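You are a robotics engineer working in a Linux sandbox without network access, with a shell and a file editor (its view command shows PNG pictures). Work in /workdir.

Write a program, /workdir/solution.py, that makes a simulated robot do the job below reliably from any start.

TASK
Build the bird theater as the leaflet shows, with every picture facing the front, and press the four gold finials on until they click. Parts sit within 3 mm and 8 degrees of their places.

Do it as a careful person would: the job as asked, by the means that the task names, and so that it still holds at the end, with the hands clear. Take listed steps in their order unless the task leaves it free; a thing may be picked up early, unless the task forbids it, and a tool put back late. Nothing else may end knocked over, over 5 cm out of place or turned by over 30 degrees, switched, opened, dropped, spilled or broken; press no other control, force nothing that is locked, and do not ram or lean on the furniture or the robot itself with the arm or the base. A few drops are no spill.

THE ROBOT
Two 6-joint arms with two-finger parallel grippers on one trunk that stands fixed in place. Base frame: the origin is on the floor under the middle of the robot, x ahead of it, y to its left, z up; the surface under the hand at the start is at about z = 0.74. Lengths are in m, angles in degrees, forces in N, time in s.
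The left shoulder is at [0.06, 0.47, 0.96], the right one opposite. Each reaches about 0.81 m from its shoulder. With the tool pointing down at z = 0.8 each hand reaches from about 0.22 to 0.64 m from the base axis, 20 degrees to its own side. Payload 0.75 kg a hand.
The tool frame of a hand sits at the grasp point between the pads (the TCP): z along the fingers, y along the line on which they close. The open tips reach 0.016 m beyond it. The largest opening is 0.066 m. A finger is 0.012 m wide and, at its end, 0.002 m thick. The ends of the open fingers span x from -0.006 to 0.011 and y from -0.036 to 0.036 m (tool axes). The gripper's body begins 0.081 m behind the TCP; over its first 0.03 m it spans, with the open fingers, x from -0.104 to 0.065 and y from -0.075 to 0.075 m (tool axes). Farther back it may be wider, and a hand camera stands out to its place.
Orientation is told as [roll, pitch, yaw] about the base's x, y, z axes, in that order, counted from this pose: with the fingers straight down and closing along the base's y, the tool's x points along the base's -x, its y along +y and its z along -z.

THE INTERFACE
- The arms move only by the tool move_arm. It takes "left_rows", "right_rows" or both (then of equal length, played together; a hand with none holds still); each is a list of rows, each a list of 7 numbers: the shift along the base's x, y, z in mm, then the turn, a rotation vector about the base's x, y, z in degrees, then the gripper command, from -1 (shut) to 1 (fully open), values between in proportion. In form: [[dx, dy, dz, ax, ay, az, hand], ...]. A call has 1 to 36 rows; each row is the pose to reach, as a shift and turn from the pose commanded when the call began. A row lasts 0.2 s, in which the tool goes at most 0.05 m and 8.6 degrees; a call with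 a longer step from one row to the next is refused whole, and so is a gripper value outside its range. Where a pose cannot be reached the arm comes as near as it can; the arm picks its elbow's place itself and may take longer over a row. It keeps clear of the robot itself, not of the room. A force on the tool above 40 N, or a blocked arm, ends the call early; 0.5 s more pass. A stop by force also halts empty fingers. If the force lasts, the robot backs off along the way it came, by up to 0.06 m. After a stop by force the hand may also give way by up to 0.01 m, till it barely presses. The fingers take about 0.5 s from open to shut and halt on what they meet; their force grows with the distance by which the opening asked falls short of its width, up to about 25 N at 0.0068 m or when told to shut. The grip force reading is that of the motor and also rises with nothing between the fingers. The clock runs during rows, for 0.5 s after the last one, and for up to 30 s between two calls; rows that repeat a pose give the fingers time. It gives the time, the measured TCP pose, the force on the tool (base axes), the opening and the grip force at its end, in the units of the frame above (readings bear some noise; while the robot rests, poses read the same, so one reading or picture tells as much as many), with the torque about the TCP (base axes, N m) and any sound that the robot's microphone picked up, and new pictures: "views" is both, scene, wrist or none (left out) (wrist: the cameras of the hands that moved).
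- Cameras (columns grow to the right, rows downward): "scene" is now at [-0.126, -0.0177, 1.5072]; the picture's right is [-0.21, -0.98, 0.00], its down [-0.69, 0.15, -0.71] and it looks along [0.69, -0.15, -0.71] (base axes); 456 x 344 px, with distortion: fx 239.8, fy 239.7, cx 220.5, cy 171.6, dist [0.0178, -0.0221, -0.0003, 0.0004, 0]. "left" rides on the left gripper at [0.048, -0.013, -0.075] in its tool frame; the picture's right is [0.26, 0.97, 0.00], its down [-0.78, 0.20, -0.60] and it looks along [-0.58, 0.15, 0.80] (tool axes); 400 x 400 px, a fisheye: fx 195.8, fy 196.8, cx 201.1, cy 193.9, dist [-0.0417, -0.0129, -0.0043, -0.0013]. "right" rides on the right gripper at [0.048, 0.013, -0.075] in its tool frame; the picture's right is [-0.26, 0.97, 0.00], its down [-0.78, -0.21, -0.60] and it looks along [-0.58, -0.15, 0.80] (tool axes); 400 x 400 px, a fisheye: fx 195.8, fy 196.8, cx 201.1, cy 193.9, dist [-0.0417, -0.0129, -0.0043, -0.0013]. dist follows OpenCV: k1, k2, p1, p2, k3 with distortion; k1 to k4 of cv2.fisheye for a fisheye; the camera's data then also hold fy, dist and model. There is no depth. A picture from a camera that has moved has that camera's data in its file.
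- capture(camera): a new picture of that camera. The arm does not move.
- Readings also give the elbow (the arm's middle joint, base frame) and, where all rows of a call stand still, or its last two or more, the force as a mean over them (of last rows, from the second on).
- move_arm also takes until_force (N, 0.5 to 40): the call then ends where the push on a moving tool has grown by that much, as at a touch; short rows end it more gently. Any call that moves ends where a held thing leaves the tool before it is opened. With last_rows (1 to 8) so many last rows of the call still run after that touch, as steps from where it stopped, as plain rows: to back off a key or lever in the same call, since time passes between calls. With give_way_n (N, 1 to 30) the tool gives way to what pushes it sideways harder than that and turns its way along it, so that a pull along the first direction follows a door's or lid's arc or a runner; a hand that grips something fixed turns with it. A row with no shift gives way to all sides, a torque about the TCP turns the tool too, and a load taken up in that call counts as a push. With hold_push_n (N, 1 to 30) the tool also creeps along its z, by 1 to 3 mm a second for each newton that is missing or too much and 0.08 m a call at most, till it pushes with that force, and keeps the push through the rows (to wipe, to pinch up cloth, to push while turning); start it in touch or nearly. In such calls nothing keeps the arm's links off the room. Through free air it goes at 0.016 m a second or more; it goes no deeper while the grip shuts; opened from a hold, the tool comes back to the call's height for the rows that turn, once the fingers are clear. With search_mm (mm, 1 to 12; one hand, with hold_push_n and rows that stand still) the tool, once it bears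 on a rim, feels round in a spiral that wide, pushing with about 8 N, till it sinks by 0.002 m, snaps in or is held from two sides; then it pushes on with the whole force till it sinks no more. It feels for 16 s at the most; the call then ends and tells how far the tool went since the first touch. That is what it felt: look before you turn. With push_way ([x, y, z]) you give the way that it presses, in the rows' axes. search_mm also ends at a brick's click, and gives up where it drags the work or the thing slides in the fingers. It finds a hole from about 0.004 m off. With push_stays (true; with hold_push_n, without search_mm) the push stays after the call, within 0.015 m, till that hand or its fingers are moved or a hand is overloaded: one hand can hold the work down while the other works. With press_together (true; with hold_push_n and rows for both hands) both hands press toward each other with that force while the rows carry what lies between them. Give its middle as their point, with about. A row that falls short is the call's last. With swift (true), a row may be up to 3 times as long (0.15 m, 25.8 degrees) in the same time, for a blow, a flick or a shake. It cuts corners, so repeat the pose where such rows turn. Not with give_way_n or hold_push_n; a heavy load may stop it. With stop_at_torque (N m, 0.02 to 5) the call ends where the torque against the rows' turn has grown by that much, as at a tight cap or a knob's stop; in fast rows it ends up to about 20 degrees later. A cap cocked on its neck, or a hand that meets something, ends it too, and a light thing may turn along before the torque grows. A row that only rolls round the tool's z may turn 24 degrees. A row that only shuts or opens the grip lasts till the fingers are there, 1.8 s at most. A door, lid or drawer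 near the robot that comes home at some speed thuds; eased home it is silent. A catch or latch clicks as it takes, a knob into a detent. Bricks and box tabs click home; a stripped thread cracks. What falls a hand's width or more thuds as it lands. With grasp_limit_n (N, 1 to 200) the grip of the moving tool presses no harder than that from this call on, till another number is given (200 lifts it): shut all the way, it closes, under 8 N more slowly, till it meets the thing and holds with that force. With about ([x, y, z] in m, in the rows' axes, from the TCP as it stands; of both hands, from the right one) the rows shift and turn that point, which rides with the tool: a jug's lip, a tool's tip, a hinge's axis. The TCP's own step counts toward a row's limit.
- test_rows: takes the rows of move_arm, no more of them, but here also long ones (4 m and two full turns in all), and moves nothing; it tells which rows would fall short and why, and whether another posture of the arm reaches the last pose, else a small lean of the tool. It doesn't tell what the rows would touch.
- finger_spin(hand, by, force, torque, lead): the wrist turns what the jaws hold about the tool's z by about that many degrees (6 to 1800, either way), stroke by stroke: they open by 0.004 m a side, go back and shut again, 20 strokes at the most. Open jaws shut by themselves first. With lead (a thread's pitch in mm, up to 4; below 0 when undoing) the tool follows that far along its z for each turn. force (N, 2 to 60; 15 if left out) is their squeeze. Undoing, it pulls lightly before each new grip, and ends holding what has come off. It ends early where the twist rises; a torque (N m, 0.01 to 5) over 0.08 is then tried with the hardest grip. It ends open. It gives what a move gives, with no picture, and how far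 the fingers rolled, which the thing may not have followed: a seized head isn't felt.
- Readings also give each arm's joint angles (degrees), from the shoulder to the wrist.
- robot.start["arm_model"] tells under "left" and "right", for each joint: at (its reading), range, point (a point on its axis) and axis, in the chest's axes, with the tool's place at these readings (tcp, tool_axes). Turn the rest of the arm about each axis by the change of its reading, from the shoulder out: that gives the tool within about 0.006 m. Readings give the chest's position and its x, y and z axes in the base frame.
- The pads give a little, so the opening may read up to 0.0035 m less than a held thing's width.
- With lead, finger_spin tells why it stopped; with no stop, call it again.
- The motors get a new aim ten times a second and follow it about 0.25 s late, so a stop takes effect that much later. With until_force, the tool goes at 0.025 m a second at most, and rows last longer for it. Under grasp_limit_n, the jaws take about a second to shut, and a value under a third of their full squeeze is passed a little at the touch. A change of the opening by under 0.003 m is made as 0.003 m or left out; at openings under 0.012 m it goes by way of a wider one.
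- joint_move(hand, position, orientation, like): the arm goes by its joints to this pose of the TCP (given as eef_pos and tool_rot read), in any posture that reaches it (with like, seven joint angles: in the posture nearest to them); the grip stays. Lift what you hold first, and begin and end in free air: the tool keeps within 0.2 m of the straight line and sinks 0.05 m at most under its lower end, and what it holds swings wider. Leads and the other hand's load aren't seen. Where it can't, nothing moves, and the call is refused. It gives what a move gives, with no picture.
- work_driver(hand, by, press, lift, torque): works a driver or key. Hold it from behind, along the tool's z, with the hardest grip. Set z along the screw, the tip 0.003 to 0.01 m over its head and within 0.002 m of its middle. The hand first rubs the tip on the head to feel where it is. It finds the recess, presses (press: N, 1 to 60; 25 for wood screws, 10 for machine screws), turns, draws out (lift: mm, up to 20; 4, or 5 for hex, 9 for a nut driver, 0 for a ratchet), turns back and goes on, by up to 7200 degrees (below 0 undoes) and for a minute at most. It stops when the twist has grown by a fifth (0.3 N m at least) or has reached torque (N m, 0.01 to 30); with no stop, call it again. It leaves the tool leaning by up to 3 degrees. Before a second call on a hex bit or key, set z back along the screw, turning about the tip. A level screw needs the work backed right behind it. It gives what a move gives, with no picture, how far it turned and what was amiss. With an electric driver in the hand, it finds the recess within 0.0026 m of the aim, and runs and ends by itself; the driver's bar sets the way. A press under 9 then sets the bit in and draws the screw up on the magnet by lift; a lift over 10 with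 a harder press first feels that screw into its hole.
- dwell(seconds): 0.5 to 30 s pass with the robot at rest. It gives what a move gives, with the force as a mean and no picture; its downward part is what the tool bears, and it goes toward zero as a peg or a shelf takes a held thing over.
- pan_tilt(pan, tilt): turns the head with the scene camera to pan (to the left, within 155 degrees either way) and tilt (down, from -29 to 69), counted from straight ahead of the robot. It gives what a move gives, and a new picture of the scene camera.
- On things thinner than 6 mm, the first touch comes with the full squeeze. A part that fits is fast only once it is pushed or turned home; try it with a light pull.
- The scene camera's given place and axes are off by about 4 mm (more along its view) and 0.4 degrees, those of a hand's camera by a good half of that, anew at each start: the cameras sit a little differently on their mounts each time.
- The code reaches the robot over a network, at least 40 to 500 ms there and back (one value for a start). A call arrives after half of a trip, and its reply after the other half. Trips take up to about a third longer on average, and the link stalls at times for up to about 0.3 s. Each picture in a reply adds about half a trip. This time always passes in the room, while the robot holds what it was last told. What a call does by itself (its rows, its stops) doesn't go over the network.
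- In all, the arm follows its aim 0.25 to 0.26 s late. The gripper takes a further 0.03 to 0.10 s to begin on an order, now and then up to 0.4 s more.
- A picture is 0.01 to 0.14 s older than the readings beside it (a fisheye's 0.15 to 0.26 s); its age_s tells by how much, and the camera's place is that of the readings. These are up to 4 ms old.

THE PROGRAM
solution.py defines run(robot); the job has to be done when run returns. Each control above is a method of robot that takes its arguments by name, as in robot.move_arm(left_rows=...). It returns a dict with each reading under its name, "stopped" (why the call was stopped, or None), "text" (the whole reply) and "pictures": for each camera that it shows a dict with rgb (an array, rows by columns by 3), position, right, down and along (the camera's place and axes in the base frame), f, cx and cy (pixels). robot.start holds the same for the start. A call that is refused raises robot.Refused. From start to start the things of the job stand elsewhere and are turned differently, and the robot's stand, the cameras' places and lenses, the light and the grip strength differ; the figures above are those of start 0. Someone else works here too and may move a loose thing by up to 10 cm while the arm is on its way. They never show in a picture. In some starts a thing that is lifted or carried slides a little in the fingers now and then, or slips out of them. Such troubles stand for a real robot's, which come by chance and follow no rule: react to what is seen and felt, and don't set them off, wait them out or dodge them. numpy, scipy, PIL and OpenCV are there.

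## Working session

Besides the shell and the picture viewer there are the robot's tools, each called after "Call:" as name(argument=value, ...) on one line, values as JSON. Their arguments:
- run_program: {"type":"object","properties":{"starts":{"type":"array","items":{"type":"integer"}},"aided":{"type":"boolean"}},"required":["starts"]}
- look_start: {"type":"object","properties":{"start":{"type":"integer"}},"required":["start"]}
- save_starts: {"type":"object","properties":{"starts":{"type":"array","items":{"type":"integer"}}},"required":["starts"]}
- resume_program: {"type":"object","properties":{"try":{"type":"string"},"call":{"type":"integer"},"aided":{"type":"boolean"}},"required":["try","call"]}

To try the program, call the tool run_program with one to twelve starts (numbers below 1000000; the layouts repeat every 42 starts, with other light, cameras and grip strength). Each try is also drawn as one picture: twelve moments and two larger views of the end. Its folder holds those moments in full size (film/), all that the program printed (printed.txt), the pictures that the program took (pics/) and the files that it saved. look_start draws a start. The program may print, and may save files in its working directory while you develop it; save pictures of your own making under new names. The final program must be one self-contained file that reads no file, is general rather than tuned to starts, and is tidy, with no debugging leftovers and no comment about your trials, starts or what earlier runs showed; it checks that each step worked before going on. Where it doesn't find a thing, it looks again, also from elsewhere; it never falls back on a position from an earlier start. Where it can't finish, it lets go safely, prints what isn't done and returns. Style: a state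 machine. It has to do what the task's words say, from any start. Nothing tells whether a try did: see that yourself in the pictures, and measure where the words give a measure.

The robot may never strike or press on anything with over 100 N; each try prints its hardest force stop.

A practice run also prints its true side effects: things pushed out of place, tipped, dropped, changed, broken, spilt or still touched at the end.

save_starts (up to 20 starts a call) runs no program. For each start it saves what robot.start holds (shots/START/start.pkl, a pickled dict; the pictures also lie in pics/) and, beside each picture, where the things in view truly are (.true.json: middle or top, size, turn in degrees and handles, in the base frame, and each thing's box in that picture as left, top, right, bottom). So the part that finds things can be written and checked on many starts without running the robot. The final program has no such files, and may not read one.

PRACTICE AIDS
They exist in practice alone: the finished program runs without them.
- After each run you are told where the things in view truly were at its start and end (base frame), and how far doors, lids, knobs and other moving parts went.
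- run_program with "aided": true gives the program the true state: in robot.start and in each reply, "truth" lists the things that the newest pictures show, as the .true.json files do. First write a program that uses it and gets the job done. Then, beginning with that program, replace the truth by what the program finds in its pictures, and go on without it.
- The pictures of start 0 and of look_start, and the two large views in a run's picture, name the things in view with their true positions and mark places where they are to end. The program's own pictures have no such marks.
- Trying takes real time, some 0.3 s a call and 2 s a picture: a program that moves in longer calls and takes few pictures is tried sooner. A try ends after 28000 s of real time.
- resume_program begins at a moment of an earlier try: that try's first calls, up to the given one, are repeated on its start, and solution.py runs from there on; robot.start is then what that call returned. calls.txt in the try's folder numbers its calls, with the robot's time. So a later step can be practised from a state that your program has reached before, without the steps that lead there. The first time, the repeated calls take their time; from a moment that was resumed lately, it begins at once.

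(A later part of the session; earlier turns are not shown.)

```bash
cd /workdir/dev/src; cat 10_geometry* 20_drawing* 
```

```text
"""Builds the bird theater.

Every picture is compared with a drawing of the kit. One Kalman filter turns the offsets between
drawn and seen edges into the poses of the parts and into the errors of the arms and cameras. A
state machine works through the leaflet on top of that. Lengths are in mm.
"""
import itertools
from collections import namedtuple

import cv2
import numpy as np
from scipy.spatial import ConvexHull
from scipy.spatial.transform import Rotation

# ---------------------------------------------------------------------------------------------
# Poses: 4 x 4 matrices. A twist is a shift followed by a rotation vector.
# ---------------------------------------------------------------------------------------------
X, Y, Z = np.eye(3)
DEG = np.pi / 180


def pose(rotation=np.eye(3), place=(0, 0, 0)):
    T = np.eye(4)
    T[:3, :3], T[:3, 3] = rotation, place
    return T


def shift(x=0.0, y=0.0, z=0.0):
    return pose(place=(x, y, z))


def turn(axis, degrees):
    return pose(cv2.Rodrigues(np.asarray(axis, float) * degrees * DEG)[0])


def inv(T):
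    return pose(T[:3, :3].T, -T[:3, :3].T @ T[:3, 3])


def apply(T, points):
    return np.asarray(points) @ T[:3, :3].T + T[:3, 3]


def exp(twist):
    return pose(cv2.Rodrigues(np.array(twist[3:], float))[0], twist[:3])


def log(T):
    return np.r_[T[:3, 3], Rotation.from_matrix(T[:3, :3]).as_rotvec()]


def adjoint(T):
    A = np.zeros((6, 6))
    A[:3, :3] = A[3:, 3:] = T[:3, :3]
    A[:3, 3:] = np.cross(T[:3, 3], T[:3, :3].T).T
    return A


def difference(start, end):
    """The shift and the turn, both in the outer frame's axes, that lead from one pose to another."""
    return np.r_[end[:3, 3] - start[:3, 3], log(end @ inv(start))[3:]]


def displaced(T, change):
    return pose(exp(change)[:3, :3] @ T[:3, :3], T[:3, 3] + change[:3])


def heading(T):
    return np.arctan2(T[1, 0], T[0, 0]) / DEG


def spread(mm, degrees):
    """Standard deviations of a pose; each argument is one number or one for each axis."""
    return np.r_[np.ones(3) * mm, np.ones(3) * degrees * DEG]


norm = np.linalg.norm

# ---------------------------------------------------------------------------------------------
# Arm kinematics, counted from the shoulder
# ---------------------------------------------------------------------------------------------
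SHOULDER = {'left': shift(60, 470, 960), 'right': shift(60, -470, 960)}
JOINT_SIGNS = {'left': np.array([-1, 1, 1, -1, 1, -1]), 'right': np.ones(6)}
JOINT_RANGE = np.array([[-170, -100, 5, -170, -100, -170], [170, 68, 172, 170, 122, 170]]) * DEG
UPPER_ARM, FOREARM, WRIST_TO_TCP = np.array([59.5, 0, 300]), 300, 199.7
LINKS = [(Z, shift()), (Y, shift()), (Y, shift(*UPPER_ARM) @ turn(Y, -90)),
         (X, shift(FOREARM)), (Y, shift()), (X, shift())]
FLANGE = shift(WRIST_TO_TCP) @ turn(Y, 90)
MASSES = {1: (0.8, UPPER_ARM / 2), 2: (0.75, X * FOREARM / 2), 5: (0.9, X * 80)}


def forward(q):
    """The tool's pose, the twist of each joint and the weight's torque on it (N m)."""
    T, twists, load = np.eye(4), np.zeros((6, 6)), np.zeros(6)
    for j, (axis, link) in enumerate(LINKS):
        T = T @ link @ turn(axis, q[j] / DEG)
        w = T[:3, :3] @ axis
        twists[:, j] = np.r_[np.cross(T[:3, 3], w), w]
        if j in MASSES:
            mass, middle = MASSES[j]
            rise = twists[2] + np.cross(twists[3:].T, apply(T, middle))[:, 2]
            load -= mass * 9.81e-3 * rise
    return T @ FLANGE, twists, load


def inverse(T, near):
    """The joint angles nearest to the given ones that reach a pose, or None."""
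    flange = T @ inv(FLANGE)
    x, y, z = flange[:3, 3]
    upper, crank = norm(UPPER_ARM), np.arctan2(UPPER_ARM[0], UPPER_ARM[2])
    cosine = (x * x + y * y + z * z - upper ** 2 - FOREARM ** 2) / (2 * upper * FOREARM)
    if abs(cosine) > 1:
        return None
    bend = np.arccos(cosine)
    q1, q3 = np.arctan2(y, x), bend + crank
    q2 = np.arctan2(np.hypot(x, y), z) - np.arctan2(FOREARM * np.sin(bend), upper + FOREARM * cosine) - crank
    M = inv(turn(Z, q1 / DEG) @ turn(Y, (q2 + q3) / DEG - 90)) @ flange
    options = [np.array([q1, q2, q3, np.arctan2(s * M[1, 0], -s * M[2, 0]), s * np.arccos(np.clip(M[0, 0], -1, 1)),
                         np.arctan2(s * M[0, 1], s * M[0, 2])]) for s in (1, -1)]
    return min(options, key=lambda q: np.abs(q - near).sum())


def tool_jacobian(T, twists):
    """How the joints shift the TCP and turn the tool, in the shoulder's axes."""
    return adjoint(shift(*-T[:3, 3])) @ twists


# ---------------------------------------------------------------------------------------------
# Drawing what a camera should see
# ---------------------------------------------------------------------------------------------
class Lens:
    """Projection of one camera, with its pixels' rays sorted into square tiles."""
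    TILE = 8

    def __init__(self, picture):
        self.focal = np.array([picture['f'], picture['fy']])
        self.middle = np.array([picture['cx'], picture['cy']])
        self.dist = np.array(picture['dist'], float)
        self.fisheye = picture['model'] == 'fisheye'
        self.height, self.width = picture['rgb'].shape[:2]
        self.tiles = {fine: self.tiled_rays(fine) for fine in (1, 2)}

    def bulge(self, angle):
        return np.polyval(np.r_[self.dist[::-1], 1], angle * angle)

    def project(self, points):
        if self.fisheye:
            radius = np.maximum(norm(points[..., :2], axis=-1, keepdims=True), 1e-9)
            angle = np.minimum(np.arctan2(radius, points[..., 2:]), 1.4)
            return self.middle + self.focal * points[..., :2] * angle * self.bulge(angle) / radius
        k1, k2, p1, p2, k3 = self.dist
        flat = np.clip(points[..., :2] / np.maximum(points[..., 2:], 1e-3), -1.3, 1.3)
        u = (flat * flat).sum(-1, keepdims=True)
        scale = 1 + u * (k1 + u * (k2 + u * k3)) + 2 * (flat @ [p2, p1])[..., None]
        return self.middle + self.focal * (flat * scale + u * [p2, p1])

    def rays(self, pixels):
        seen = (np.asarray(pixels, float) - self.middle) / self.focal
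        if self.fisheye:
            radius = np.maximum(norm(seen, axis=-1, keepdims=True), 1e-9)
            angle = bent = np.minimum(radius, 1.1)
            for _ in range(8):
                angle = bent / self.bulge(angle)
            return np.concatenate([seen / radius * np.sin(angle), np.cos(angle)], -1)
        rays = np.concatenate([seen, np.ones_like(seen[..., :1])], -1)
        for _ in range(6):
            rays[..., :2] += seen - (self.project(rays) - self.middle) / self.focal
        return rays / norm(rays, axis=-1, keepdims=True)

    def slope(self, points, normals):
        """How far each point's pixel goes along its normal for each part of a twist."""
        pixels = self.project(points)
        moved = np.stack([((self.project(points + 0.01 * axis) - pixels) * normals).sum(1) for axis in (X, Y, Z)], 1)
        return np.hstack([moved, np.cross(points, moved)]) / 0.01

    def tiled_rays(self, fine):
        n, rows, columns = self.TILE * fine, self.height // self.TILE, self.width // self.TILE
        pixels = (np.stack(np.meshgrid(np.arange(columns * n), np.arange(rows * n)), -1) + 0.5) / fine - 0.5
        rays = self.rays(pixels).reshape(rows, n, columns, n, 3).transpose(4, 0, 2, 1, 3).reshape(3, -1, n * n)
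        middles = rays.mean(2)
        return rays.astype(np.float32), (middles / norm(middles, axis=0)).astype(np.float32)

    def untile(self, values, fine):
        n = self.TILE * fine
        return values.reshape(self.height // self.TILE, -1, n, n).transpose(0, 2, 1, 3).reshape(self.height * fine, -1)


class Solid:
    """A coloured convex solid. faces: (normal, colour) pairs; keep: tells which points are not cut away."""

    def __init__(self, corners, colour, faces=(), keep=None):
        hull = ConvexHull(np.asarray(corners, float))
        planes = hull.equations[np.unique(hull.equations.round(4) + 0.0, axis=0, return_index=True)[1]]
        self.corners, self.triangles = hull.points, hull.points[hull.simplices]
        self.normals, self.offsets, self.keep = planes[:, :3], -planes[:, 3], keep
        self.middle, self.half = (self.corners.max(0) + self.corners.min(0)) / 2, np.ptp(self.corners, axis=0) / 2
        self.radius = norm(self.corners - self.middle, axis=1).max()
        self.colours = np.tile(np.array(colour, float), (len(planes), 1))
        for normal, shade in faces:
            self.colours[self.normals @ normal > 0.9] = shade

    def distance(self, points):
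        return (points @ self.normals.T - self.offsets).max(-1)

    def surface(self, pitch):
        """Points about a pitch apart on the solid's faces."""
        points = []
        for triangle in self.triangles:
            n = int(norm(triangle - np.roll(triangle, 1, 0), axis=1).max() / pitch) + 1
            points.append(np.array([(i, j, n - i - j) for i in range(n + 1) for j in range(n + 1 - i)]) @ triangle / n)
        points = np.vstack(points)
        return points[np.unique(np.floor(points / pitch), axis=0, return_index=True)[1]]


def box(xs, ys, zs, colour, top=None, **more):
    more.setdefault('faces', [] if top is None else [(Z, top)])
    return Solid(list(itertools.product(xs, ys, zs)), colour, **more)


def lathe(x, y, profile, colour, sides=12, **more):
    """A solid turned about an upright axis; profile: (radius, height) pairs."""
    grow = 2 / (1 + np.cos(np.pi / sides))
    return Solid([(x + grow * r * np.cos(a), y + grow * r * np.sin(a), z)
                  for r, z in profile for a in np.arange(sides) * 2 * np.pi / sides], colour, **more)


def cast(rays, normals, room):
    """For rays from the origin at the solid normals . x <= room: nearness, the same per front face, and hits."""
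    nearness = (normals / room[:, None]).astype(np.float32) @ rays
    fronts = nearness[room < 0]
    entry = fronts.min(0)
    return entry, fronts, entry > nearness[room >= 0].max(0, initial=0)


def draw(lens, camera, things, fine=1):
    """Colour, inverse distance and index of the thing at each pixel. things: (solids, pose) pairs."""
    rays, middles = lens.tiles[fine]
    nearest, face = np.zeros(rays.shape[1:], np.float32), np.zeros(rays.shape[1:], np.int32)
    colours, owners = [np.array([TABLE])], [-1]
    tile_angle, per_tile = 0.92 * lens.TILE / lens.focal[0], rays.shape[2]
    for index, (solids, T) in enumerate(things):
        to_camera, eye = camera[:3, :3].T @ T[:3, :3], apply(inv(T), camera[:3, 3])
        for solid in solids:
            room, normals = solid.offsets - solid.normals @ eye + 1e-6, solid.normals @ to_camera.T
            wider = room + tile_angle * (norm(solid.middle - eye) + solid.radius)
            if room.min() > -6:
                continue
            tiles = np.flatnonzero(cast(middles, normals, wider)[2]) if wider.min() < 0 else np.arange(len(nearest))
            if not len(tiles):
                continue
            some = rays[:, tiles].reshape(3, -1)
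            entry, fronts, hit = cast(some, normals, room)
            hit = np.flatnonzero(hit & (entry > nearest[tiles].ravel()))
            if solid.keep:
                hit = hit[solid.keep((some[:, hit] / entry[hit]).T @ to_camera + eye)]
            at = tiles[hit // per_tile], hit % per_tile
            nearest[at], face[at] = entry[hit], len(owners) + fronts[:, hit].argmin(0)
            upward = solid.normals[room < 0] @ T[2, :3]
            colours.append(solid.colours[room < 0] * (0.72 + 0.28 * upward[:, None]))
            owners += [index] * len(upward)
    face = lens.untile(face, fine)
    rgb = cv2.resize(np.vstack(colours).astype(np.float32)[face], (lens.width, lens.height), interpolation=cv2.INTER_AREA)
    return rgb, lens.untile(nearest, fine)[::fine, ::fine], np.array(owners)[face[::fine, ::fine]]


# ---------------------------------------------------------------------------------------------
# Matching a drawing's edges with a picture
# ---------------------------------------------------------------------------------------------
OPPONENT = np.array([[1 / 3, 1 / 3, 1 / 3], [0.9, -0.9, 0], [0.45, 0.45, -0.9]], np.float32)


def sample(image, pixels, mode=cv2.INTER_LINEAR):
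    flat = pixels.reshape(len(pixels), -1, 2).astype(np.float32)
    values = cv2.remap(image.astype(np.float32), flat[..., 0], flat[..., 1], mode, borderMode=cv2.BORDER_REPLICATE)
    return values.reshape(pixels.shape[:-1] + image.shape[2:])


def along(pixels, normals, steps):
    return pixels[:, None] + np.asarray(steps)[:, None] * normals[:, None]


def summit(before, here, after):
    """Where the parabola through three values has its top, counted from the middle one."""
    return np.clip(0.5 * (before - after) / np.minimum(before - 2 * here + after, -1e-6), -0.5, 0.5)


def free_of_robot(rgb):
    """The pixels that show neither the black robot nor the dark rim of a fisheye picture."""
    soft = cv2.GaussianBlur(rgb, (0, 0), 1.2)
    dark = ((soft.max(2) < 52) & (np.ptp(soft, axis=2) < 12)).astype(np.uint8)
    _, labels, stats, _ = cv2.connectedComponentsWithStats(cv2.morphologyEx(dark, cv2.MORPH_OPEN, np.ones((5, 5))))
    large = (labels > 0) & (stats[labels, cv2.CC_STAT_AREA] > 1200)
    return cv2.dilate(large.astype(np.uint8), np.ones((3, 3))) == 0


def balanced(rgb, drawn, usable):
    """The picture with the drawing's brightness and colour cast."""
    if usable.sum() < 200:
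        return rgb
    return (rgb / np.median((rgb[usable][::7] + 1) / (drawn[usable][::7] + 1), axis=0)).astype(np.float32)


def find_edges(image, usable):
    """Pixels and normals of evenly spaced points on the straight edges of a drawing."""
    gx, gy = cv2.Sobel(image, -1, 1, 0) / 8, cv2.Sobel(image, -1, 0, 1) / 8
    xx, yy, xy = [cv2.GaussianBlur(t.sum(2), (0, 0), 0.8) for t in (gx * gx, gy * gy, gx * gy)]
    strength = np.sqrt((gx * gx + gy * gy).sum(2))
    v, u = np.nonzero((strength > 3.5) & (np.hypot(xx - yy, 2 * xy) > 0.75 * (xx + yy)) & usable)
    angle = 0.5 * np.arctan2(2 * xy[v, u], (xx - yy)[v, u])
    pixels, normals = np.stack([u, v], 1).astype(float), np.stack([np.cos(angle), np.sin(angle)], 1)
    if not 0 < len(pixels) < 32000:
        return pixels[:0], normals[:0]
    before, here, after = sample(strength, along(pixels, normals, (-1, 0, 1))).T
    ridge = np.flatnonzero((here >= before) & (here > after))
    ridge = ridge[np.unique(v[ridge] // 3 * 1000 + u[ridge] // 3, return_index=True)[1]]
    return (pixels + normals * summit(before, here, after)[:, None])[ridge], normals[ridge]


class Edges:
    """Edge points of a drawing, each with the shifts along its normal at which the picture looks alike."""

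    def __init__(self, lens, rgb, usable, drawing, reach, blur):
        drawn, nearness, owners = drawing
        usable = cv2.erode(usable.astype(np.uint8), np.ones((5, 5))) > 0
        wanted = cv2.GaussianBlur(drawn @ OPPONENT.T, (0, 0), np.hypot(blur, 1))
        seen = cv2.GaussianBlur(balanced(rgb, drawn, usable & (owners >= 0)) @ OPPONENT.T, (0, 0), blur)
        self.pixels, self.normals = pixels, normals = find_edges(wanted, usable)
        if not len(pixels):
            return
        sides, each = along(pixels, normals, (-1.2, 1.2)), np.arange(len(pixels))
        near = sample(nearness, sides, cv2.INTER_NEAREST)
        self.owners = sample(owners, sides, cv2.INTER_NEAREST)[each, near.argmax(1)].astype(int)
        self.points = lens.rays(pixels) / np.maximum(near.max(1), 3e-4)[:, None]

        def profile(image, length):
            line = along(pixels, normals, np.arange(-length - 0.5, length + 1))
            aside = normals[:, None, ::-1] * [1.2, -1.2]
            return np.diff(sum(sample(image, line + k * aside) for k in (-1, 0, 1)), axis=1) / 3

        half = max(3, round(2.2 * np.hypot(blur, 1)))
        window = np.sqrt(np.hanning(2 * half + 5)[2:-2])
        a = profile(wanted, half) * window[:, None]
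        b = np.lib.stride_tricks.sliding_window_view(profile(seen, half + reach), 2 * half + 1, axis=1) * window
        ab, aa, bb = np.einsum('ntc,ndct->nd', a, b), (a * a).sum((1, 2))[:, None], (b * b).sum((2, 3)) + 6
        alike = np.clip(ab / np.sqrt(aa * bb), 0, 1) ** 4 * 2 * np.sqrt(aa * bb) / (aa + bb)
        response, steps = ab / bb ** 0.25, np.arange(1 - reach, reach)
        before, here, after = response[:, :-2], response[:, 1:-1], response[:, 2:]
        peaks = (here >= before) & (here > after) & (sample(usable, along(pixels, normals, steps)) > 0.9)
        self.shifts, self.alike = steps + summit(before, here, after), alike[:, 1:-1] * peaks
        self.contrast = np.minimum(np.sqrt(aa[:, 0]) / 25, 1)

    def choose(self, expected, width):
        """For each point the likeliest shift near the expected one, and the trust in it."""
        weights = self.alike * np.exp(-0.5 * ((self.shifts - expected[:, None]) / width[:, None]) ** 2)
        best = np.arange(len(weights)), weights.argmax(1)
        return self.shifts[best], weights[best] / (weights.sum(1) + 0.15)
```

```bash
cd /workdir/dev/src; cat 30_kit* 
```

```text
# ---------------------------------------------------------------------------------------------
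# The kit. The board's frame lies on its top under the middle of the floor; a part's frame lies
# in the middle of its underside, turned as in the finished theater.
# ---------------------------------------------------------------------------------------------
TABLE, TAN, WALNUT = (165, 170, 168), (190, 165, 128), (165, 122, 95)
BOARD_TOP = 750
CORNERS = [(1, 1), (-1, 1), (1, -1), (-1, -1)]
SEAT, FLOOR_TOP, WALL_TOP, ROOF_TOP, POST_TOP = 4, 14, 100, 104, 115
POST_X, POST_Y = 55, 67
FINIAL_RADIUS, FINIAL_LENGTH = 8.25, 22
RACK = (-110, -195)
RACK_SLOTS = [(-110, -135), (-110, -195), (-110, -255)]
STANDS = [(95, 165), (35, 300), (-10, 165), (-90, 300), (-115, 165)]
SLOTS = {'robin': (10.5, -12), 'flower': (-10.5, 26), 'fern': (-31.5, -30)}
GROOVES = {'sky card': 42, 'green card': 21, 'yellow card': 0, 'brown card': -21, 'red card': -42}
WALLS = {'right wall': shift(0, -POST_Y, FLOOR_TOP), 'left wall': shift(0, POST_Y, FLOOR_TOP) @ turn(Z, 180)}
FINIALS = ['finial 1', 'finial 2', 'finial 3', 'finial 4']
CARD_BACK = (200, 188, 165)


def both(half, middle=0.0):
    return middle - half, middle + half


def board_solids():
    solids = [box(both(150), both(370), (-10, 0), (140, 110, 70), TAN),
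              box(both(13, RACK[0]), both(85, RACK[1]), (0, 14), (170, 135, 75), (250, 215, 155)),
              box((-145, -125), both(52), (-1, 0.02), (255, 245, 180))]
    solids += [box(both(2, x), both(8.6, y), (13, 14.02), (70, 50, 20)) for x, y in RACK_SLOTS]
    for x, y in STANDS:
        solids += [box(both(9, x), both(30, y), (0, 20), (150, 120, 65), (235, 205, 155)),
                   box(both(11.7, x), both(30, y), (0, SEAT), (150, 120, 65), (200, 175, 130))]
    for a, b in CORNERS:
        solids += [box((a * x, a * 76.5), (b * y, b * 90.5), (0, 6), (90, 55, 40), (140, 105, 88))
                   for x, y in ((68.5, 58.5), (44.5, 82.5))]
    return solids


def floor_solids():
    solids = [box(both(68), both(82), (0, FLOOR_TOP), (90, 55, 40), WALNUT),
              box((-68.02, -67), both(35), (3, 12), (130, 120, 85))]
    solids += [lathe(a * POST_X, b * POST_Y, [(3, FLOOR_TOP), (3, POST_TOP - 4), (1, POST_TOP)], (235, 190, 120))
               for a, b in CORNERS]
    for (x, y), colour in zip(SLOTS.values(), [(255, 150, 75), (180, 135, 225), (135, 185, 90)]):
        solids.append(box(both(2, x), both(8.6, y), (FLOOR_TOP - 1, FLOOR_TOP + 0.02), (30, 18, 12)))
        solids += [lathe(x, dot, [(3.65, FLOOR_TOP - 1), (3.65, FLOOR_TOP + 0.05)], colour) for dot in both(13.5, y)]
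    return solids


def wall_solids():
    pine = dict(colour=(205, 165, 100), faces=[(Z, (255, 222, 165))])
    solids = [box(both(63), (-7, 4), (0, 86), **pine), box(both(44), (-7.02, -6), (10, 76), (215, 205, 155))]
    for left in np.arange(-63, 63, 21):
        solids.append(Solid([(x, y, z) for z, gap in ((0, 1.5), (79, 1.5), (86, 3.6)) for y in (4, 9)
                             for x in (left + gap * (left > -63), left + 21 - gap * (left < 42))], **pine))
    solids += [box(both(1.5, x), (4, 8), (0, 79), (50, 32, 12)) for x in GROOVES.values()]
    return solids + [lathe(x, 0, [(3.55, 85), (3.55, 86.02)], (60, 42, 18)) for x in both(POST_X)]


def card_solids(colour, window=None):
    def frame(points):
        return (np.abs((points[:, 1:] - (0, 43)) / window) ** 2.6).sum(1) > 1

    rim = np.minimum(np.array(colour) * 1.3 + 20, 255)
    return [box(both(1), both(62), (0, 85), colour, faces=[(X, CARD_BACK), (Z, rim)], keep=window and frame)]


def oval(y, z, half_width, half_height):
    return [(y + half_width * np.cos(a), z + half_height * np.sin(a)) for a in np.arange(16) * np.pi / 8]


def cutout_solids(rim, stem_colour, stem_top, *figure):
    foot = [(stem_colour, itertools.product(both(8), (0, 12))), (stem_colour, itertools.product(both(5), (12, stem_top)))]
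    return [Solid([(x, y, z) for y, z in outline for x in both(1.5)], rim, [(X, CARD_BACK), (-X, colour)])
            for colour, outline in foot + list(figure)]


def roof_solids():
    return [box(both(66), both(80), (0, 4), (30, 60, 65), (70, 125, 128)),
            box(both(44), both(54), (1, 4.02), (238, 232, 200)),
            box(both(8.5), both(22), (4, 22), (110, 70, 45), (150, 105, 80))
            ] + [lathe(a * POST_X, b * POST_Y, [(3.8, 1), (3.8, 4.02)], (100, 85, 65)) for a, b in CORNERS]


def finial_solids():
    dome = [(FINIAL_RADIUS * np.cos(a), 14 + 8 * np.sin(a)) for a in np.array([0, 25, 50, 78]) * DEG]
    return [lathe(0, 0, [(FINIAL_RADIUS, 0)] + dome, (240, 190, 75), sides=14),
            lathe(0, 0, [(3.5, -0.02), (3.5, 1)], (70, 45, 10), sides=8)]


SOLIDS = {
    'board': board_solids(), 'floor': floor_solids(), 'roof': roof_solids(),
    'sky card': card_solids((140, 165, 195)) + [box((-1.02, 0), both(61.9), (0.1, 25), (85, 125, 65))],
    'green card': card_solids((75, 120, 60), (34, 23)),
    'yellow card': card_solids((185, 150, 45), (40, 26)), 'brown card': card_solids((120, 72, 42), (46.5, 27.5)),
    'red card': card_solids((130, 42, 42), (49.5, 31)),
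    'robin': cutout_solids((130, 85, 50), (85, 50, 25), 37, ((130, 65, 30), oval(-8, 56, 6.3, 6.3)),
                           ((110, 60, 30), [(14, 34), (15, 36), (7, 50), (-2, 55), (-12, 48), (-8, 39)])),
    'flower': cutout_solids((75, 110, 60), (40, 60, 25), 28, ((85, 55, 115), oval(0, 38.3, 13.8, 13.8))),
    'fern': cutout_solids((75, 110, 60), (40, 60, 25), 20, ((55, 85, 35), oval(0, 33, 10, 16))),
    **dict.fromkeys(WALLS, wall_solids()), **dict.fromkeys(FINIALS, finial_solids())}

# The hand, in its tool frame. A finger's y counts from its pad.
BLACK = (20, 20, 20)
FINGERTIP = np.array([3.5, 0, 16.5])
FINGER_OUTLINE = np.array([[14.34, 13.3, -10], [8.92, 0.58, 17.95], [-0.87, 0.11, 16.73], [-15.66, 4.14, -25]])
FINGER_SECTIONS = [((-1, 9), (0, 1.5), 16.7), ((-10.5, 14.4), (2.5, 13.4), -10), ((-18, 19), (4, 21), -30),
                   ((-28, 29), (4, 27), -50), ((-24, 24), (4, 27), -81)]
FINGER = {s: [Solid([(x, s * y, z) for xs, ys, z in pair for x in xs for y in ys], BLACK)
              for pair in zip(FINGER_SECTIONS, FINGER_SECTIONS[1:])] for s in (1, -1)}
PALM = [box(both(28), both(76), (-110, -81), BLACK), box((-104, -28), both(32), (-140, -84), BLACK),
        box(both(34), both(34), (-230, -110), BLACK)]
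CAMERA_HOUSING = box((43, 65), both(24), (-95, -71), BLACK)
FINGER_POINTS = np.vstack([solid.surface(4) for solid in FINGER[1]])
PALM_POINTS = np.vstack([solid.surface(6) for solid in PALM + [CAMERA_HOUSING]])
```

```bash
cd /workdir/dev/src; cat 40_belief* 45_search* 
```

```text
# ---------------------------------------------------------------------------------------------
# What the robot believes about itself and the things
# ---------------------------------------------------------------------------------------------
class Unknown:
    """A vector or a pose that the filter estimates."""

    def __init__(self, belief, value, sigma):
        size = len(belief.cov)
        self.belief, self.span = belief, slice(size, size + 6)
        belief.cov = np.pad(belief.cov, (0, 6))
        belief.unknowns.append(self)
        self.reset(value, sigma)

    def reset(self, value, sigma):
        self.value = np.array(value, float)
        self.belief.cov[self.span] = self.belief.cov[:, self.span] = 0
        self.loosen(sigma)

    def loosen(self, sigma, frame=np.eye(4)):
        """Adds doubt; for a pose it may be given in another frame that rides on it."""
        root = adjoint(frame) * sigma
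        self.belief.cov[self.span, self.span] += root @ root.T

    def fade(self, keep, sigma):
        """Forgets a part of what is known about a vector that wanders about zero."""
        self.value *= keep
        self.belief.cov[self.span] *= keep
        self.belief.cov[:, self.span] *= keep
        self.loosen(sigma * np.sqrt(1 - keep ** 2))

    def nudge(self, step):
        self.value = self.value + step[self.span] if self.value.ndim == 1 else self.value @ exp(step[self.span])


class Body:
    """A rigid thing whose pose is estimated relative to what carries it (None: the room)."""

    def __init__(self, belief, name, carrier, local, sigma):
        self.belief, self.name, self.carrier = belief, name, carrier
        self.local = Unknown(belief, local, sigma)

    def place(self, carrier, local, sigma):
        self.carrier = carrier
        self.local.reset(local, sigma)

    def locate(self):
        """The pose, and its twist for each entry of the filter's state."""
        T, slopes = self.carrier.locate() if self.carrier else (np.eye(4), np.zeros((6, len(self.belief.cov))))
        T = T @ self.local.value
        slopes[:, self.local.span] += adjoint(T)
        return T, slopes

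    @property
    def pose(self):
        return (self.carrier.pose if self.carrier else np.eye(4)) @ self.local.value


class Belief:
    """A Kalman filter that is fed with the edges in pictures."""
    STAGES = [(24, 2.0, 1), (14, 1.5, 1), (7, 1.0, 1), (4, 0.6, 2)]     # reach, blur, fineness of the drawing
    MODEL_ERROR = np.diag(spread(0.1, 0.08) ** 2)

    def __init__(self):
        self.cov, self.unknowns = np.zeros((0, 0)), []

    def nudge(self, step):
        for unknown in self.unknowns:
            unknown.nudge(step)

    def measure(self, slopes, misses, sigma):
        """An ordinary Kalman update, which gives little weight to a wild measurement."""
        crossed = self.cov @ slopes.T
        weights = np.linalg.inv(slopes @ crossed + np.diag(np.square(sigma)))
        gain = crossed @ weights / max(1, misses @ weights @ misses / (10 * len(misses)))
        self.cov = self.cov - gain @ crossed.T
        self.cov = (self.cov + self.cov.T) / 2
        self.nudge(gain @ misses)

    def edges(self, lens, rgb, usable, camera, bodies, hands, stage):
        """The bodies' edge points, the slopes of their pixels by each body's twist, and those by the state."""
        reach, blur, fine = stage
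        eye, eye_slopes = camera.locate()
        located = [body.locate() for body in bodies]
        things = [(SOLIDS[body.name], T) for body, (T, _) in zip(bodies, located)]
        drawing = draw(lens, eye, things + hands, fine)
        edges = Edges(lens, rgb, usable & (drawing[2] < len(bodies)), drawing, reach, blur)
        if not len(edges.pixels):
            return None
        edges.contrast *= (edges.owners >= 0) & (edges.owners < len(bodies))
        edges.owners = np.clip(edges.owners, 0, len(bodies) - 1)
        to_camera = np.array([adjoint(inv(eye) @ T) for T, _ in located])
        by_twist = np.einsum('ni,nij->nj', lens.slope(edges.points, edges.normals), to_camera[edges.owners])
        return edges, by_twist, np.array([adjoint(inv(T)) @ (slopes - eye_slopes) for T, slopes in located])

    def observe(self, lens, rgb, camera, bodies, hands):
        """Fits the state to a picture. Gives for each body how much of its edges showed and the share that fitted."""
        usable, known, moved = free_of_robot(rgb), np.linalg.inv(self.cov), np.zeros(len(self.cov))
        index, report, information = 2, {body.name: (0, 0) for body in bodies}, known
        first = True
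        while index < len(self.STAGES):
            found = self.edges(lens, rgb, usable, camera, bodies, hands, self.STAGES[index])
            if found is None:
                break
            edges, by_twist, by_state = found
            member = (edges.owners == np.arange(len(bodies))[:, None]) * edges.contrast
            twist_cov = (by_state @ self.cov @ by_state.transpose(0, 2, 1))[edges.owners]
            doubt = np.sqrt(np.einsum('ni,nij,nj->n', by_twist, twist_cov, by_twist))
            if first:
                first = False
                worst = (member @ doubt / (member.sum(1) + 5)).max()
                if worst > 2.5:
                    index = 0 if worst > 6 else 1
                    continue
            reach, step = self.STAGES[index][0], np.zeros(len(moved))
            for width in np.geomspace(0.6 * reach, max(0.6, reach / 8), 7):
                expected = (by_twist * (by_state @ step)[edges.owners]).sum(1)
                shifts, trust = edges.choose(expected, np.minimum(width, 3 * doubt + 1))
                share = member @ trust / (member.sum(1) + 1e-6)
                weights = member * trust * np.clip(share[:, None] / 0.15 - 1, 0.02, 1) / (2 * width) ** 2
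                stiffness = np.einsum('bn,ni,nj->bij', weights, by_twist, by_twist, optimize=True)
                soften = np.linalg.inv(np.eye(6) + stiffness @ self.MODEL_ERROR)
                stacked = by_state.reshape(-1, len(moved))
                information = known + stacked.T @ (soften @ stiffness @ by_state).reshape(stacked.shape)
                pull = stacked.T @ (soften @ (weights * shifts @ by_twist)[..., None]).ravel()
                step = np.linalg.solve(information, pull - known @ moved)
            self.nudge(step)
            moved += step
            report = {body.name: pair for body, pair in zip(bodies, zip(member.sum(1), share))}
            index += 1
        self.cov = np.linalg.inv(information)
        self.cov = (self.cov + self.cov.T) / 2
        return report


# ---------------------------------------------------------------------------------------------
# Searching a picture for a thing whose place is not known
# ---------------------------------------------------------------------------------------------
def flat_poses(xs, ys, yaws, rest=np.eye(4)):
    """All poses on a grid, for a thing that rests in a given way."""
    poses = np.repeat([turn(Z, yaw) @ rest for yaw in yaws], len(xs) * len(ys), axis=0)
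    poses[:, :2, 3] += np.tile(list(itertools.product(xs, ys)), (len(yaws), 1))
    return poses


def skin(solids, count):
    """About so many points on a thing's outside, with their normals, their colours and the area of each."""
    edges = [np.diff(solid.triangles, axis=1) for solid in solids]
    areas = [norm(np.cross(e[:, 0], e[:, 1]), axis=1) / 2 for e in edges]
    random, found, each = np.random.default_rng(0), [], np.concatenate(areas).sum() / count
    for solid, area in zip(solids, areas):
        triangles = solid.triangles[random.choice(len(area), round(area.sum() / each), p=area / area.sum())]
        points = np.einsum('nk,nkc->nc', random.dirichlet(np.ones(3), len(triangles)), triangles)
        faces = (points @ solid.normals.T - solid.offsets).argmax(1)
        outside = np.min([other.distance(points + 0.01 * solid.normals[faces]) for other in solids], axis=0) > 0
        outside &= solid.keep(points) if solid.keep else True
        found.append(np.hstack([points, solid.normals[faces], solid.colours[faces]])[outside])
    return np.hsplit(np.vstack(found), 3) + [each]


def moved_points(poses, points):
    return points @ poses[:, :3, :3].transpose(0, 2, 1) + poses[:, None, :3, 3]


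def find_board(lens, rgb, eye):
    """The board's pose at which its colours and the table's around it agree best with a picture, and how well."""
    points = np.array(list(itertools.product(range(-186, 190, 12), range(-410, 420, 20), [0.0])))
    on_floor, on_board = [(np.abs(points[:, :2]) < half).all(1) for half in ((68, 82), (150, 370))]
    points[:, 2] = np.where(on_floor, FLOOR_TOP, np.where(on_board, 0, -10))
    colours = np.where(on_floor[:, None], WALNUT, np.where(on_board[:, None], TAN, TABLE))
    weights = (1 + 3.0 * on_floor)[:, None]
    image, free = cv2.GaussianBlur(tones(rgb), (0, 0), 1.5), free_of_robot(rgb)
    best = shift(500, 0, BOARD_TOP)
    for reach, pitch, yaws in ((240, 20, (-10, 0, 10)), (20, 5, (-6, -4, -2, 0, 2, 4, 6))):
        grid = np.arange(-reach, reach + 1, pitch)
        poses, scores = best @ flat_poses(grid, grid, yaws), []
        for some in np.array_split(poses, len(poses) // 200):
            pixels = lens.project(moved_points(inv(eye) @ some, points))
            w = weights * sample(free, pixels)[..., None] + 1e-6
            a, b = [c - (c * w).sum(1, keepdims=True) / w.sum(1, keepdims=True)
                    for c in (np.clip(sample(image, pixels) - tones(colours.mean(0)), -4, 4), tones(colours)[None])]
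            scores.append((w * a * b).sum((1, 2)) / np.sqrt((w * a * a).sum((1, 2)) * (weights * b * b).sum((1, 2))))
        best, score = poses[np.concatenate(scores).argmax()], np.concatenate(scores).max()
    return best, score


def tones(rgb):
    """Colours, counted from the board's, on a scale on which one step is about what light and shade do."""
    tone = np.log((np.asarray(rgb) + 20) / (np.array(TAN) + 20)) @ OPPONENT.T
    chroma = norm(tone[..., 1:], axis=-1, keepdims=True) + 1e-6
    return np.concatenate([tone[..., :1] / 0.22, tone[..., 1:] * np.log1p(chroma / 0.16) / (0.3 * chroma)], -1).astype(np.float32)


class Evidence:
    """What speaks, in one picture, for a thing being somewhere rather than what is known to be there."""

    def __init__(self, lens, rgb, eye, things, hands):
        drawn, self.nearness, owners = draw(lens, eye, things + hands)
        self.lens, self.eye, self.usable = lens, eye, free_of_robot(rgb) & (owners < len(things))
        self.seen = tones(cv2.GaussianBlur(balanced(rgb, drawn, self.usable & (owners >= 0)), (0, 0), 0.7))
        self.strange = cv2.erode(self.unlike(self.seen, tones(drawn)), np.ones((2, 2)))

    @staticmethod
    def unlike(seen, expected):
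        return 1 - np.exp(-((seen - expected) ** 2).sum(-1) / 8)

    def rate(self, name, poses):
        """For each pose of a part, the evidence in pixels, and the pixels that would show it."""
        points, normals, colours, area = SKINS[name]
        gains, sizes = [], []
        for some in np.array_split(poses, len(poses) // 1000 + 1):
            seen = moved_points(inv(self.eye) @ some, points)
            facing = normals @ (inv(self.eye) @ some)[:, :3, :3].transpose(0, 2, 1)
            far, pixels = norm(seen, axis=2), self.lens.project(seen)
            size = np.maximum(-(facing * seen).sum(2), 0) / far ** 3 * area * self.lens.focal[0] ** 2
            size *= sample(self.usable, pixels) * (sample(self.nearness, pixels, cv2.INTER_NEAREST) * (far - 8) < 1)
            size *= (np.abs(pixels / (self.lens.width, self.lens.height) - 0.5) < 0.5).all(2)
            expected = tones(colours * (0.72 + 0.28 * (some[:, 2, :3] @ normals.T))[..., None])
            gains.append((size * (sample(self.strange, pixels) - self.unlike(sample(self.seen, pixels), expected))).sum(1))
            sizes.append(size.sum(1))
        return np.concatenate(gains), np.concatenate(sizes)

    def best(self, name, poses, pitch=0.0, angle=0.0):
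        """The likeliest of the poses, refined between them if they lie on a grid, and its evidence per pixel."""
        gains, sizes = self.rate(name, poses)
        for part in (0.4, 0.15) if pitch else ():
            steps = np.arange(-2, 3) * part
            nearby = flat_poses(steps * pitch, steps * pitch, steps * angle)
            poses = np.vstack([shift(*T[:3, 3]) @ nearby @ pose(T[:3, :3]) for T in poses[np.argsort(-gains)[:6]]])
            gains, sizes = self.rate(name, poses)
        return poses[gains.argmax()], gains.max() / (sizes[gains.argmax()] + 15)


SKINS = {name: skin(solids, 900 if name in WALLS else 350) for name, solids in SOLIDS.items() if name != 'board'}
```

```bash
cd /workdir/dev/src; cat 50_arm* 55_jobs* 
```

```text
# ---------------------------------------------------------------------------------------------
# The arms
# ---------------------------------------------------------------------------------------------
class Trouble(Exception):
    """A step did not go as it should."""


WIDE_OPEN = 66


def hand_at(point, yaw, tilt=0.0):
    """The tool's pose with its fingertips at a point, leaning toward the yaw's side, camera behind."""
    return shift(*point) @ turn(Z, yaw) @ turn(Y, 180 - tilt) @ shift(*-FINGERTIP)


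def camera_pose(picture):
    u, _, vt = np.linalg.svd(np.stack([picture['right'], picture['down'], picture['along']], 1))
    return pose(u @ vt, np.array(picture['position']) * 1000)


class Servo:
    """Knows how far past a joint's goal the aim has to lie to get it through friction and sag."""
    STRAY = np.array([0.1, 0.12, 0.14, 0.12, 0.14, 0.15]) * DEG
    SCATTER = np.array([0.06, 0.07, 0.08, 0.08, 0.08, 0.1]) * DEG
    STIFFNESS = np.array([43, 265, 227, 10.4, 37, 10.4])

    def __init__(self, q):
        self.belief = Belief()
        self.aim = shift(z=8) @ forward(q)[0]
        self.aim_error = Unknown(self.belief, np.zeros(6), spread((2, 2, 4), 1))
        self.sag = Unknown(self.belief, np.array([0, -0.16, -0.12, -0.6, -0.3, 0]) * DEG,
                           np.array([0.01, 0.04, 0.05, 0.3, 0.3, 0.01]) * DEG)
        self.friction = Unknown(self.belief, np.ones(6), np.array([0.4, 0.15, 0.2, 0.4, 0.4, 0.4]))
        self.stray = Unknown(self.belief, np.zeros(6), self.STRAY)

    def bearing(self, q, newtons):
        """The aim at which the tool, standing on something, pushes straight down with that force."""
        give = -newtons / 1000 * tool_jacobian(*forward(q)[:2])[2] / self.STIFFNESS
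        return q + give + self.lead(q, np.clip(give / (0.3 * DEG), -1, 1))

    @staticmethod
    def band(load):
        return np.array([0.16, 0.45 + 0.09 * abs(load[1]), 0.47, 0.17, 0.22, 0.17]) * DEG

    def lead(self, q, way):
        """Aim minus angle for joints that move (way +-1) or are to stay (way 0)."""
        load = forward(q)[2]
        return self.sag.value * load + self.stray.value + way * self.friction.value * self.band(load)

    def learn(self, aimed, way, q, travel):
        """Takes in where the joints came to rest after a free move."""
        self.stray.fade(np.exp(-travel / (25 * DEG) - 0.02), self.STRAY)
        T, twists, load = forward(q)
        by_aim = np.linalg.solve(tool_jacobian(T, twists) + 1e-3 * np.eye(6),
                                 np.block([[np.eye(3), np.zeros((3, 3))], [np.zeros((3, 3)), T[:3, :3]]]))
        slopes = np.hstack([-by_aim, np.diag(load), np.diag(way * self.band(load)), np.eye(6)])
        misses = aimed - q - self.lead(q, way)
        self.belief.measure(slopes, misses, self.SCATTER / np.maximum(np.abs(way) ** 4, 0.01))
        error, self.aim_error.value = self.aim_error.value, np.zeros(6)
        self.aim = shift(*error[:3]) @ self.aim @ exp(np.r_[0, 0, 0, error[3:]])

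    def lose_aim(self, q):
        """After a stop the robot aims at about where it stands."""
        self.aim = forward(q)[0]
        self.aim_error.reset(np.zeros(6), spread(6, 1.2))


class Arm:
    """One arm: its readings, its estimated errors, its camera and the rows that take it somewhere."""
    PLAY = np.array([0.035, 0.035, 0.04, 0.06, 0.06, 0.06]) * DEG

    def __init__(self, belief, side, start):
        self.belief, self.side, self.sign = belief, side, 1 if side == 'left' else -1
        self.base = Body(belief, 'shoulder', None, SHOULDER[side], spread(3, 0.3))
        self.offsets = Unknown(belief, np.zeros(6), np.array([1, 1, 1, 2.5, 2.5, 3]) * DEG)
        self.flex = Unknown(belief, np.zeros(6), np.array([0.001, 0.03, 0.05, 0.6, 0.6, 0.001]) * DEG)
        self.play = Unknown(belief, np.zeros(6), self.PLAY)
        self.q = None
        self.read(start)
        picture = start['pictures'][side]
        mount = inv(SHOULDER[side] @ forward(self.q)[0]) @ camera_pose(picture)
        self.camera, self.lens = Body(belief, 'camera', self, mount, spread(2.3, 0.2)), Lens(picture)
        self.servo, self.grip, self.held = Servo(self.q), WIDE_OPEN, None

    def read(self, reply):
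        """Takes the joint angles from a reply, refined by the tool pose in it."""
        q = np.delete(reply[self.side + '_joint angles'], 2) * JOINT_SIGNS[self.side] * DEG
        told = pose(Rotation.from_euler('xyz', reply[self.side + '_tool_rot'], degrees=True).as_matrix(),
                    np.array(reply[self.side + '_eef_pos']) * 1000) @ turn(Y, 180)
        T, twists, _ = forward(q)
        weights = 1 / spread(0.1, 0.05)
        rows = np.vstack([tool_jacobian(T, twists) * weights[:, None], np.eye(6) / (0.04 * DEG)])
        misses = np.r_[difference(SHOULDER[self.side] @ T, told) * weights, np.zeros(6)]
        q = q + np.linalg.lstsq(rows, misses, rcond=None)[0]
        self.travel = 0 if self.q is None else np.abs(q - self.q).max()
        self.play.fade(np.exp(-self.travel / (4 * DEG) - 0.03), self.PLAY)
        self.q, self.opening = q, reply[self.side + '_opening'] * 1000

    def error(self, q):
        """True minus read joint angles."""
        return self.offsets.value + self.play.value + self.flex.value * forward(q)[2]

    def pose_at(self, q):
        return self.base.pose @ forward(q + self.error(q))[0]

    @property
    def pose(self):
        return self.pose_at(self.q)

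    def locate(self):
        base, slopes = self.base.locate()
        T, twists, load = forward(self.q + self.error(self.q))
        slopes[:, self.offsets.span] = slopes[:, self.play.span] = twists = adjoint(base) @ twists
        slopes[:, self.flex.span] = twists * load
        return base @ T, slopes

    def joints_for(self, T, near=None):
        """The readings at which the tool truly has this pose, or None."""
        near = np.array([0, 0, 1.5, 0, 1.5, 0]) if near is None else near
        q = inverse(inv(self.base.pose) @ T, near)
        if q is None:
            return None
        q = q - self.error(q)
        return q if (q > JOINT_RANGE[0]).all() and (q < JOINT_RANGE[1]).all() else None

    def line(self, goal, pace, start=None):
        """Joint angles, row by row, along the straight line to a pose. pace: mm a row."""
        q = self.q if start is None else start
        begin = self.pose_at(q)
        change = difference(begin, goal)
        path = []
        for part in eased(max(norm(change[:3]) / pace, norm(change[3:]) / DEG / min(5.5, pace / 3))):
            q = self.joints_for(displaced(begin, part * change), q)
            if q is None:
                raise Trouble('the %s arm cannot reach there' % self.side)
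            path.append(q)
        return path

    def swing(self, goal, pace, start=None):
        """Joint angles, row by row, for turning all joints evenly to a pose."""
        start, end = self.q if start is None else start, self.joints_for(goal)
        if end is None:
            raise Trouble('the %s arm cannot reach there' % self.side)
        poses = [forward(start + part * (end - start))[0] for part in np.linspace(0, 1, 9)]
        steps = np.array([difference(a, b) for a, b in zip(poses, poses[1:])])
        rows = 8 * max(norm(steps[:, :3], axis=1).max() / pace, norm(steps[:, 3:], axis=1).max() / (6.5 * DEG))
        return [start + part * (end - start) for part in eased(rows)]

    def trim(self, goal, point, weights):
        """Joint angles that bring a point of the tool nearer to its goal. Since a joint never stops
        just where it should, only those are moved that gain more than they scatter."""
        T, twists, _ = forward(self.q + self.error(self.q))
        twists, T = adjoint(self.base.pose) @ twists, self.base.pose @ T
        miss = difference(T @ shift(*point), goal @ shift(*point)) * weights
        slopes = tool_jacobian(T @ shift(*point), twists) * weights[:, None]
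        options = []
        for chosen in itertools.product((0, 1), repeat=6):
            some = slopes * chosen
            step = np.linalg.solve(some.T @ some + np.eye(6), some.T @ miss)
            options.append((norm(some @ step - miss) ** 2 + ((some * Servo.SCATTER) ** 2).sum(), step))
        return self.q + min(options, key=lambda option: option[0])[1]

    def rows(self, path, hold):
        """Aims for a path: first the slack is taken up, and last, unless they are to hold against a
        load, the joints are relieved so that they do not creep on. Also gives the way of each joint."""
        steps = np.diff([self.q] + path, axis=0)
        ways, way = [], np.zeros(6)
        for step in steps:
            way = np.clip(way + step / (0.02 * DEG), -1, 1)
            ways.append(way)
        goals = [(self.q, ways[0])] + list(zip(path, ways)) + [(path[-1], way)] * 2 + [(path[-1], way * hold)]
        return [q + self.servo.lead(q, w) for q, w in goals], way

    def finger_poses(self, T, opening):
        return [(s, T @ shift(y=s * max(opening, 0) / 2)) for s in (1, -1)]

    def things(self, T=None):
        """The solids of the hand."""
        T = self.pose if T is None else T
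        return [(PALM + [CAMERA_HOUSING], T)] + [(FINGER[s], at) for s, at in self.finger_poses(T, self.opening)]

    def points(self, T, opening):
        """Points all over the hand."""
        return np.vstack([apply(T, PALM_POINTS)] + [apply(at, FINGER_POINTS * [1, s, 1])
                                                    for s, at in self.finger_poses(T, opening)])

    def find_fingers(self, rgb):
        """Learns from the fingers' outline how the camera sits on the hand."""
        points, tangents = [], []
        for s, at in self.finger_poses(np.eye(4), self.opening):
            corners = apply(at, FINGER_OUTLINE * [1, s, 1])
            for a, b, parts in zip(corners, corners[1:], (10, 4, 12)):
                points += [a + part * (b - a) for part in (np.arange(parts) + 1) / (parts + 1)]
                tangents += [s * (b - a)] * parts
        grey, mount = cv2.GaussianBlur(rgb.mean(2), (0, 0), 0.7), self.camera.local.value
        for reach in (16, 10, 6, 3):
            seen = apply(inv(mount), points)
            pixels = self.lens.project(seen)
            normals = (self.lens.project(seen + 1e-3 * np.array(tangents) @ mount[:3, :3]) - pixels)[:, ::-1] * [-1, 1]
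            normals /= norm(normals, axis=1, keepdims=True)
            steps = np.arange(-reach - 3, reach + 3.1, 0.5)
            shades = sample(grey, along(pixels, normals, steps))
            rise = shades[:, 2:] - shades[:, :-2]
            score = rise[:, 4:-4] * (shades[:, :-10] < 85)
            each, k = np.arange(len(points)), score.argmax(1) + 4
            shifts = steps[k + 1] + 0.5 * summit(rise[each, k - 1], rise[each, k], rise[each, k + 1])
            slopes, step = -self.lens.slope(seen, normals), np.zeros(6)
            prior = np.diag(spread(2.3, 0.2) ** -2.0)
            for width in (reach, reach / 3, 0.7, 0.5):
                weights = (score.max(1) > 14) / (1 + ((shifts - slopes @ step) / width) ** 2) ** 2
                step = np.linalg.solve(slopes.T * weights @ slopes / 0.25 + prior,
                                       slopes.T * weights @ shifts / 0.25 - prior @ log(inv(self.camera.local.value) @ mount))
            shifts += slopes @ log(inv(self.camera.local.value) @ mount)
            mount = mount @ exp(step)
        if weights.sum() < 0.4 * len(points):
            return False
        by_state = np.zeros((len(points), len(self.belief.cov)))
        by_state[:, self.camera.local.span] = slopes
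        self.belief.measure(by_state, shifts, 0.6 / np.sqrt(weights + 1e-6))
        return True


def eased(rows):
    """Fractions of a way, one for each row, with a gentle start and end."""
    count = max(1, int(np.ceil(rows)))
    speeds = np.r_[0.5, np.ones(count - 1), 0.5] if count > 1 else np.ones(1)
    return np.cumsum(speeds) / speeds.sum()


class Rig:
    """The robot and what it has seen: moves the arms, takes pictures and keeps the belief up to date."""

    def __init__(self, robot):
        self.robot, self.belief = robot, Belief()
        self.left, self.right = self.arms = [Arm(self.belief, side, robot.start) for side in ('left', 'right')]
        self.head = Body(self.belief, 'head', None, np.eye(4), spread(5, 0.5))
        self.head_lens = Lens(robot.start['pictures']['scene'])
        self.bodies, self.heard = {}, ''

    def add(self, name, carrier, local, sigma):
        self.bodies[name] = Body(self.belief, name, carrier, local, sigma)
        return self.bodies[name]

    def send(self, aims, **options):
        """Plays joint aims, given for each arm that is to move."""
        count, rows = max(map(len, aims.values())), {}
        for arm, path in aims.items():
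            poses = [forward(q)[0] for q in path + path[-1:] * (count - len(path))]
            rows[arm.side + '_rows'] = [(difference(arm.servo.aim, T) / spread(1, 1)).tolist() + [arm.grip / 33 - 1]
                                        for T in poses]
            arm.servo.aim = poses[-1]
        reply = self.robot.move_arm(**rows, **options)
        self.heard += reply['text']
        for arm in self.arms:
            arm.read(reply)
        cut_short = [arm for arm in aims if reply['stopped'] or arm.side + ' hand out of reach' in reply['text']]
        for arm in cut_short:
            arm.servo.lose_aim(arm.q)
        if cut_short:
            raise Trouble(reply['stopped'] or 'an arm fell short')

    def move(self, paths, free=True, hold=False):
        """Follows a joint path with each arm. free: nothing but the arm's own friction is in the way."""
        for first in range(0, max(map(len, paths.values())), 32):
            plans = {arm: arm.rows(path[first:first + 32], hold) for arm, path in paths.items() if path[first:]}
            self.send({arm: aims for arm, (aims, _) in plans.items()})
            for arm, (aims, way) in plans.items():
                if free:
                    arm.servo.learn(aims[-2], way, arm.q, arm.travel)

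    def set_grip(self, openings):
        """Opens or shuts the fingers while the arms stand still."""
        for arm, opening in openings.items():
            arm.grip = opening
        self.send({arm: [arm.q + arm.servo.lead(arm.q, 0)] * 4 for arm in openings})

    def settle(self, arm, goal, point=FINGERTIP, within=0.5, weights=1 / spread((1, 1, 1.5), 0.8), tries=6):
        """Corrects the arm in free air until a point of the tool is at its goal. Gives the last miss."""
        for _ in range(tries):
            miss = norm(difference(arm.pose @ shift(*point), goal @ shift(*point)) * weights)
            q = arm.trim(goal, point, weights)
            if miss < within or np.abs(q - arm.q).max() < 1e-9:
                break
            self.move({arm: [q]})
        return norm(difference(arm.pose @ shift(*point), goal @ shift(*point)) * weights)

    def picture(self, arm):
        return self.robot.capture(camera=arm.side)['pictures'][arm.side]['rgb'].astype(np.float32)

    def observe(self, lens, rgb, camera):
        hands = [thing for arm in self.arms for thing in arm.things()]
        return self.belief.observe(lens, rgb, camera, list(self.bodies.values()), hands)

    def look(self, arm):
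        return self.observe(arm.lens, self.picture(arm), arm.camera)


# ---------------------------------------------------------------------------------------------
# How each part is held and where it goes
# ---------------------------------------------------------------------------------------------
Grasp = namedtuple('Grasp', 'tool width opening cost')     # tool: the tool's pose in the part's frame
Step = namedtuple('Step', 'name goal entry')               # entry: the height over its goal at which it engages


def grasps(point, yaws, tilts, width, opening, depth=0.0, cost=0.0):
    return [Grasp(hand_at(point, yaw, tilt) @ shift(z=depth), width, opening, cost + (tilt / 40) ** 2)
            for yaw in yaws for tilt in tilts]


GRASPS = {
    'robin': grasps((0, 0, 42), (90, -90), (0, 15, 30), 3, 20),
    'flower': grasps((0, 0, 38), (90, -90), (0, 15, 30), 3, 20),
    'fern': grasps((0, 0, 33), (90, -90), (0, 15, 30), 3, 20),
    'roof': grasps((0, 0, 8), [90], (0, 15, 30), 17, 42) + grasps((0, 0, 8), [0], (0, 15, 30), 44, 64, cost=0.5),
    **dict.fromkeys(WALLS, grasps((0, 1, 66), (0, 180), (0, 15, -15, 30, -30), 16, 38)),
    **dict.fromkeys(GROOVES, grasps((0, 0, 75.5), (90, -90), (0, 15, 25, 35), 2, 24)),
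    **dict.fromkeys(FINIALS, grasps((0, 0, 9), [0], (0, 15, -15, 30, -30, 45, -45, 60, -60), 16.5, 32, depth=3))}

ALIKE = {**dict.fromkeys(GRASPS, [np.eye(4)]), 'roof': [np.eye(4), turn(Z, 180)],
         **dict.fromkeys(FINIALS, [turn(Z, yaw) for yaw in range(0, 360, 30)])}

LEAFLET = ([Step(name, shift(*SLOTS[name], SEAT), FLOOR_TOP - SEAT) for name in ('flower', 'fern', 'robin')]
           + [Step(name, goal, POST_TOP - FLOOR_TOP) for name, goal in WALLS.items()]
           + [Step(name, shift(x, 0, FLOOR_TOP), WALL_TOP - FLOOR_TOP) for name, x in GROOVES.items()]
           + [Step('roof', shift(z=WALL_TOP), POST_TOP - WALL_TOP)]
           + [Step(name, shift(a * POST_X, b * POST_Y, ROOF_TOP), POST_TOP - ROOF_TOP)
              for name, (a, b) in zip(FINIALS, CORNERS)])
```

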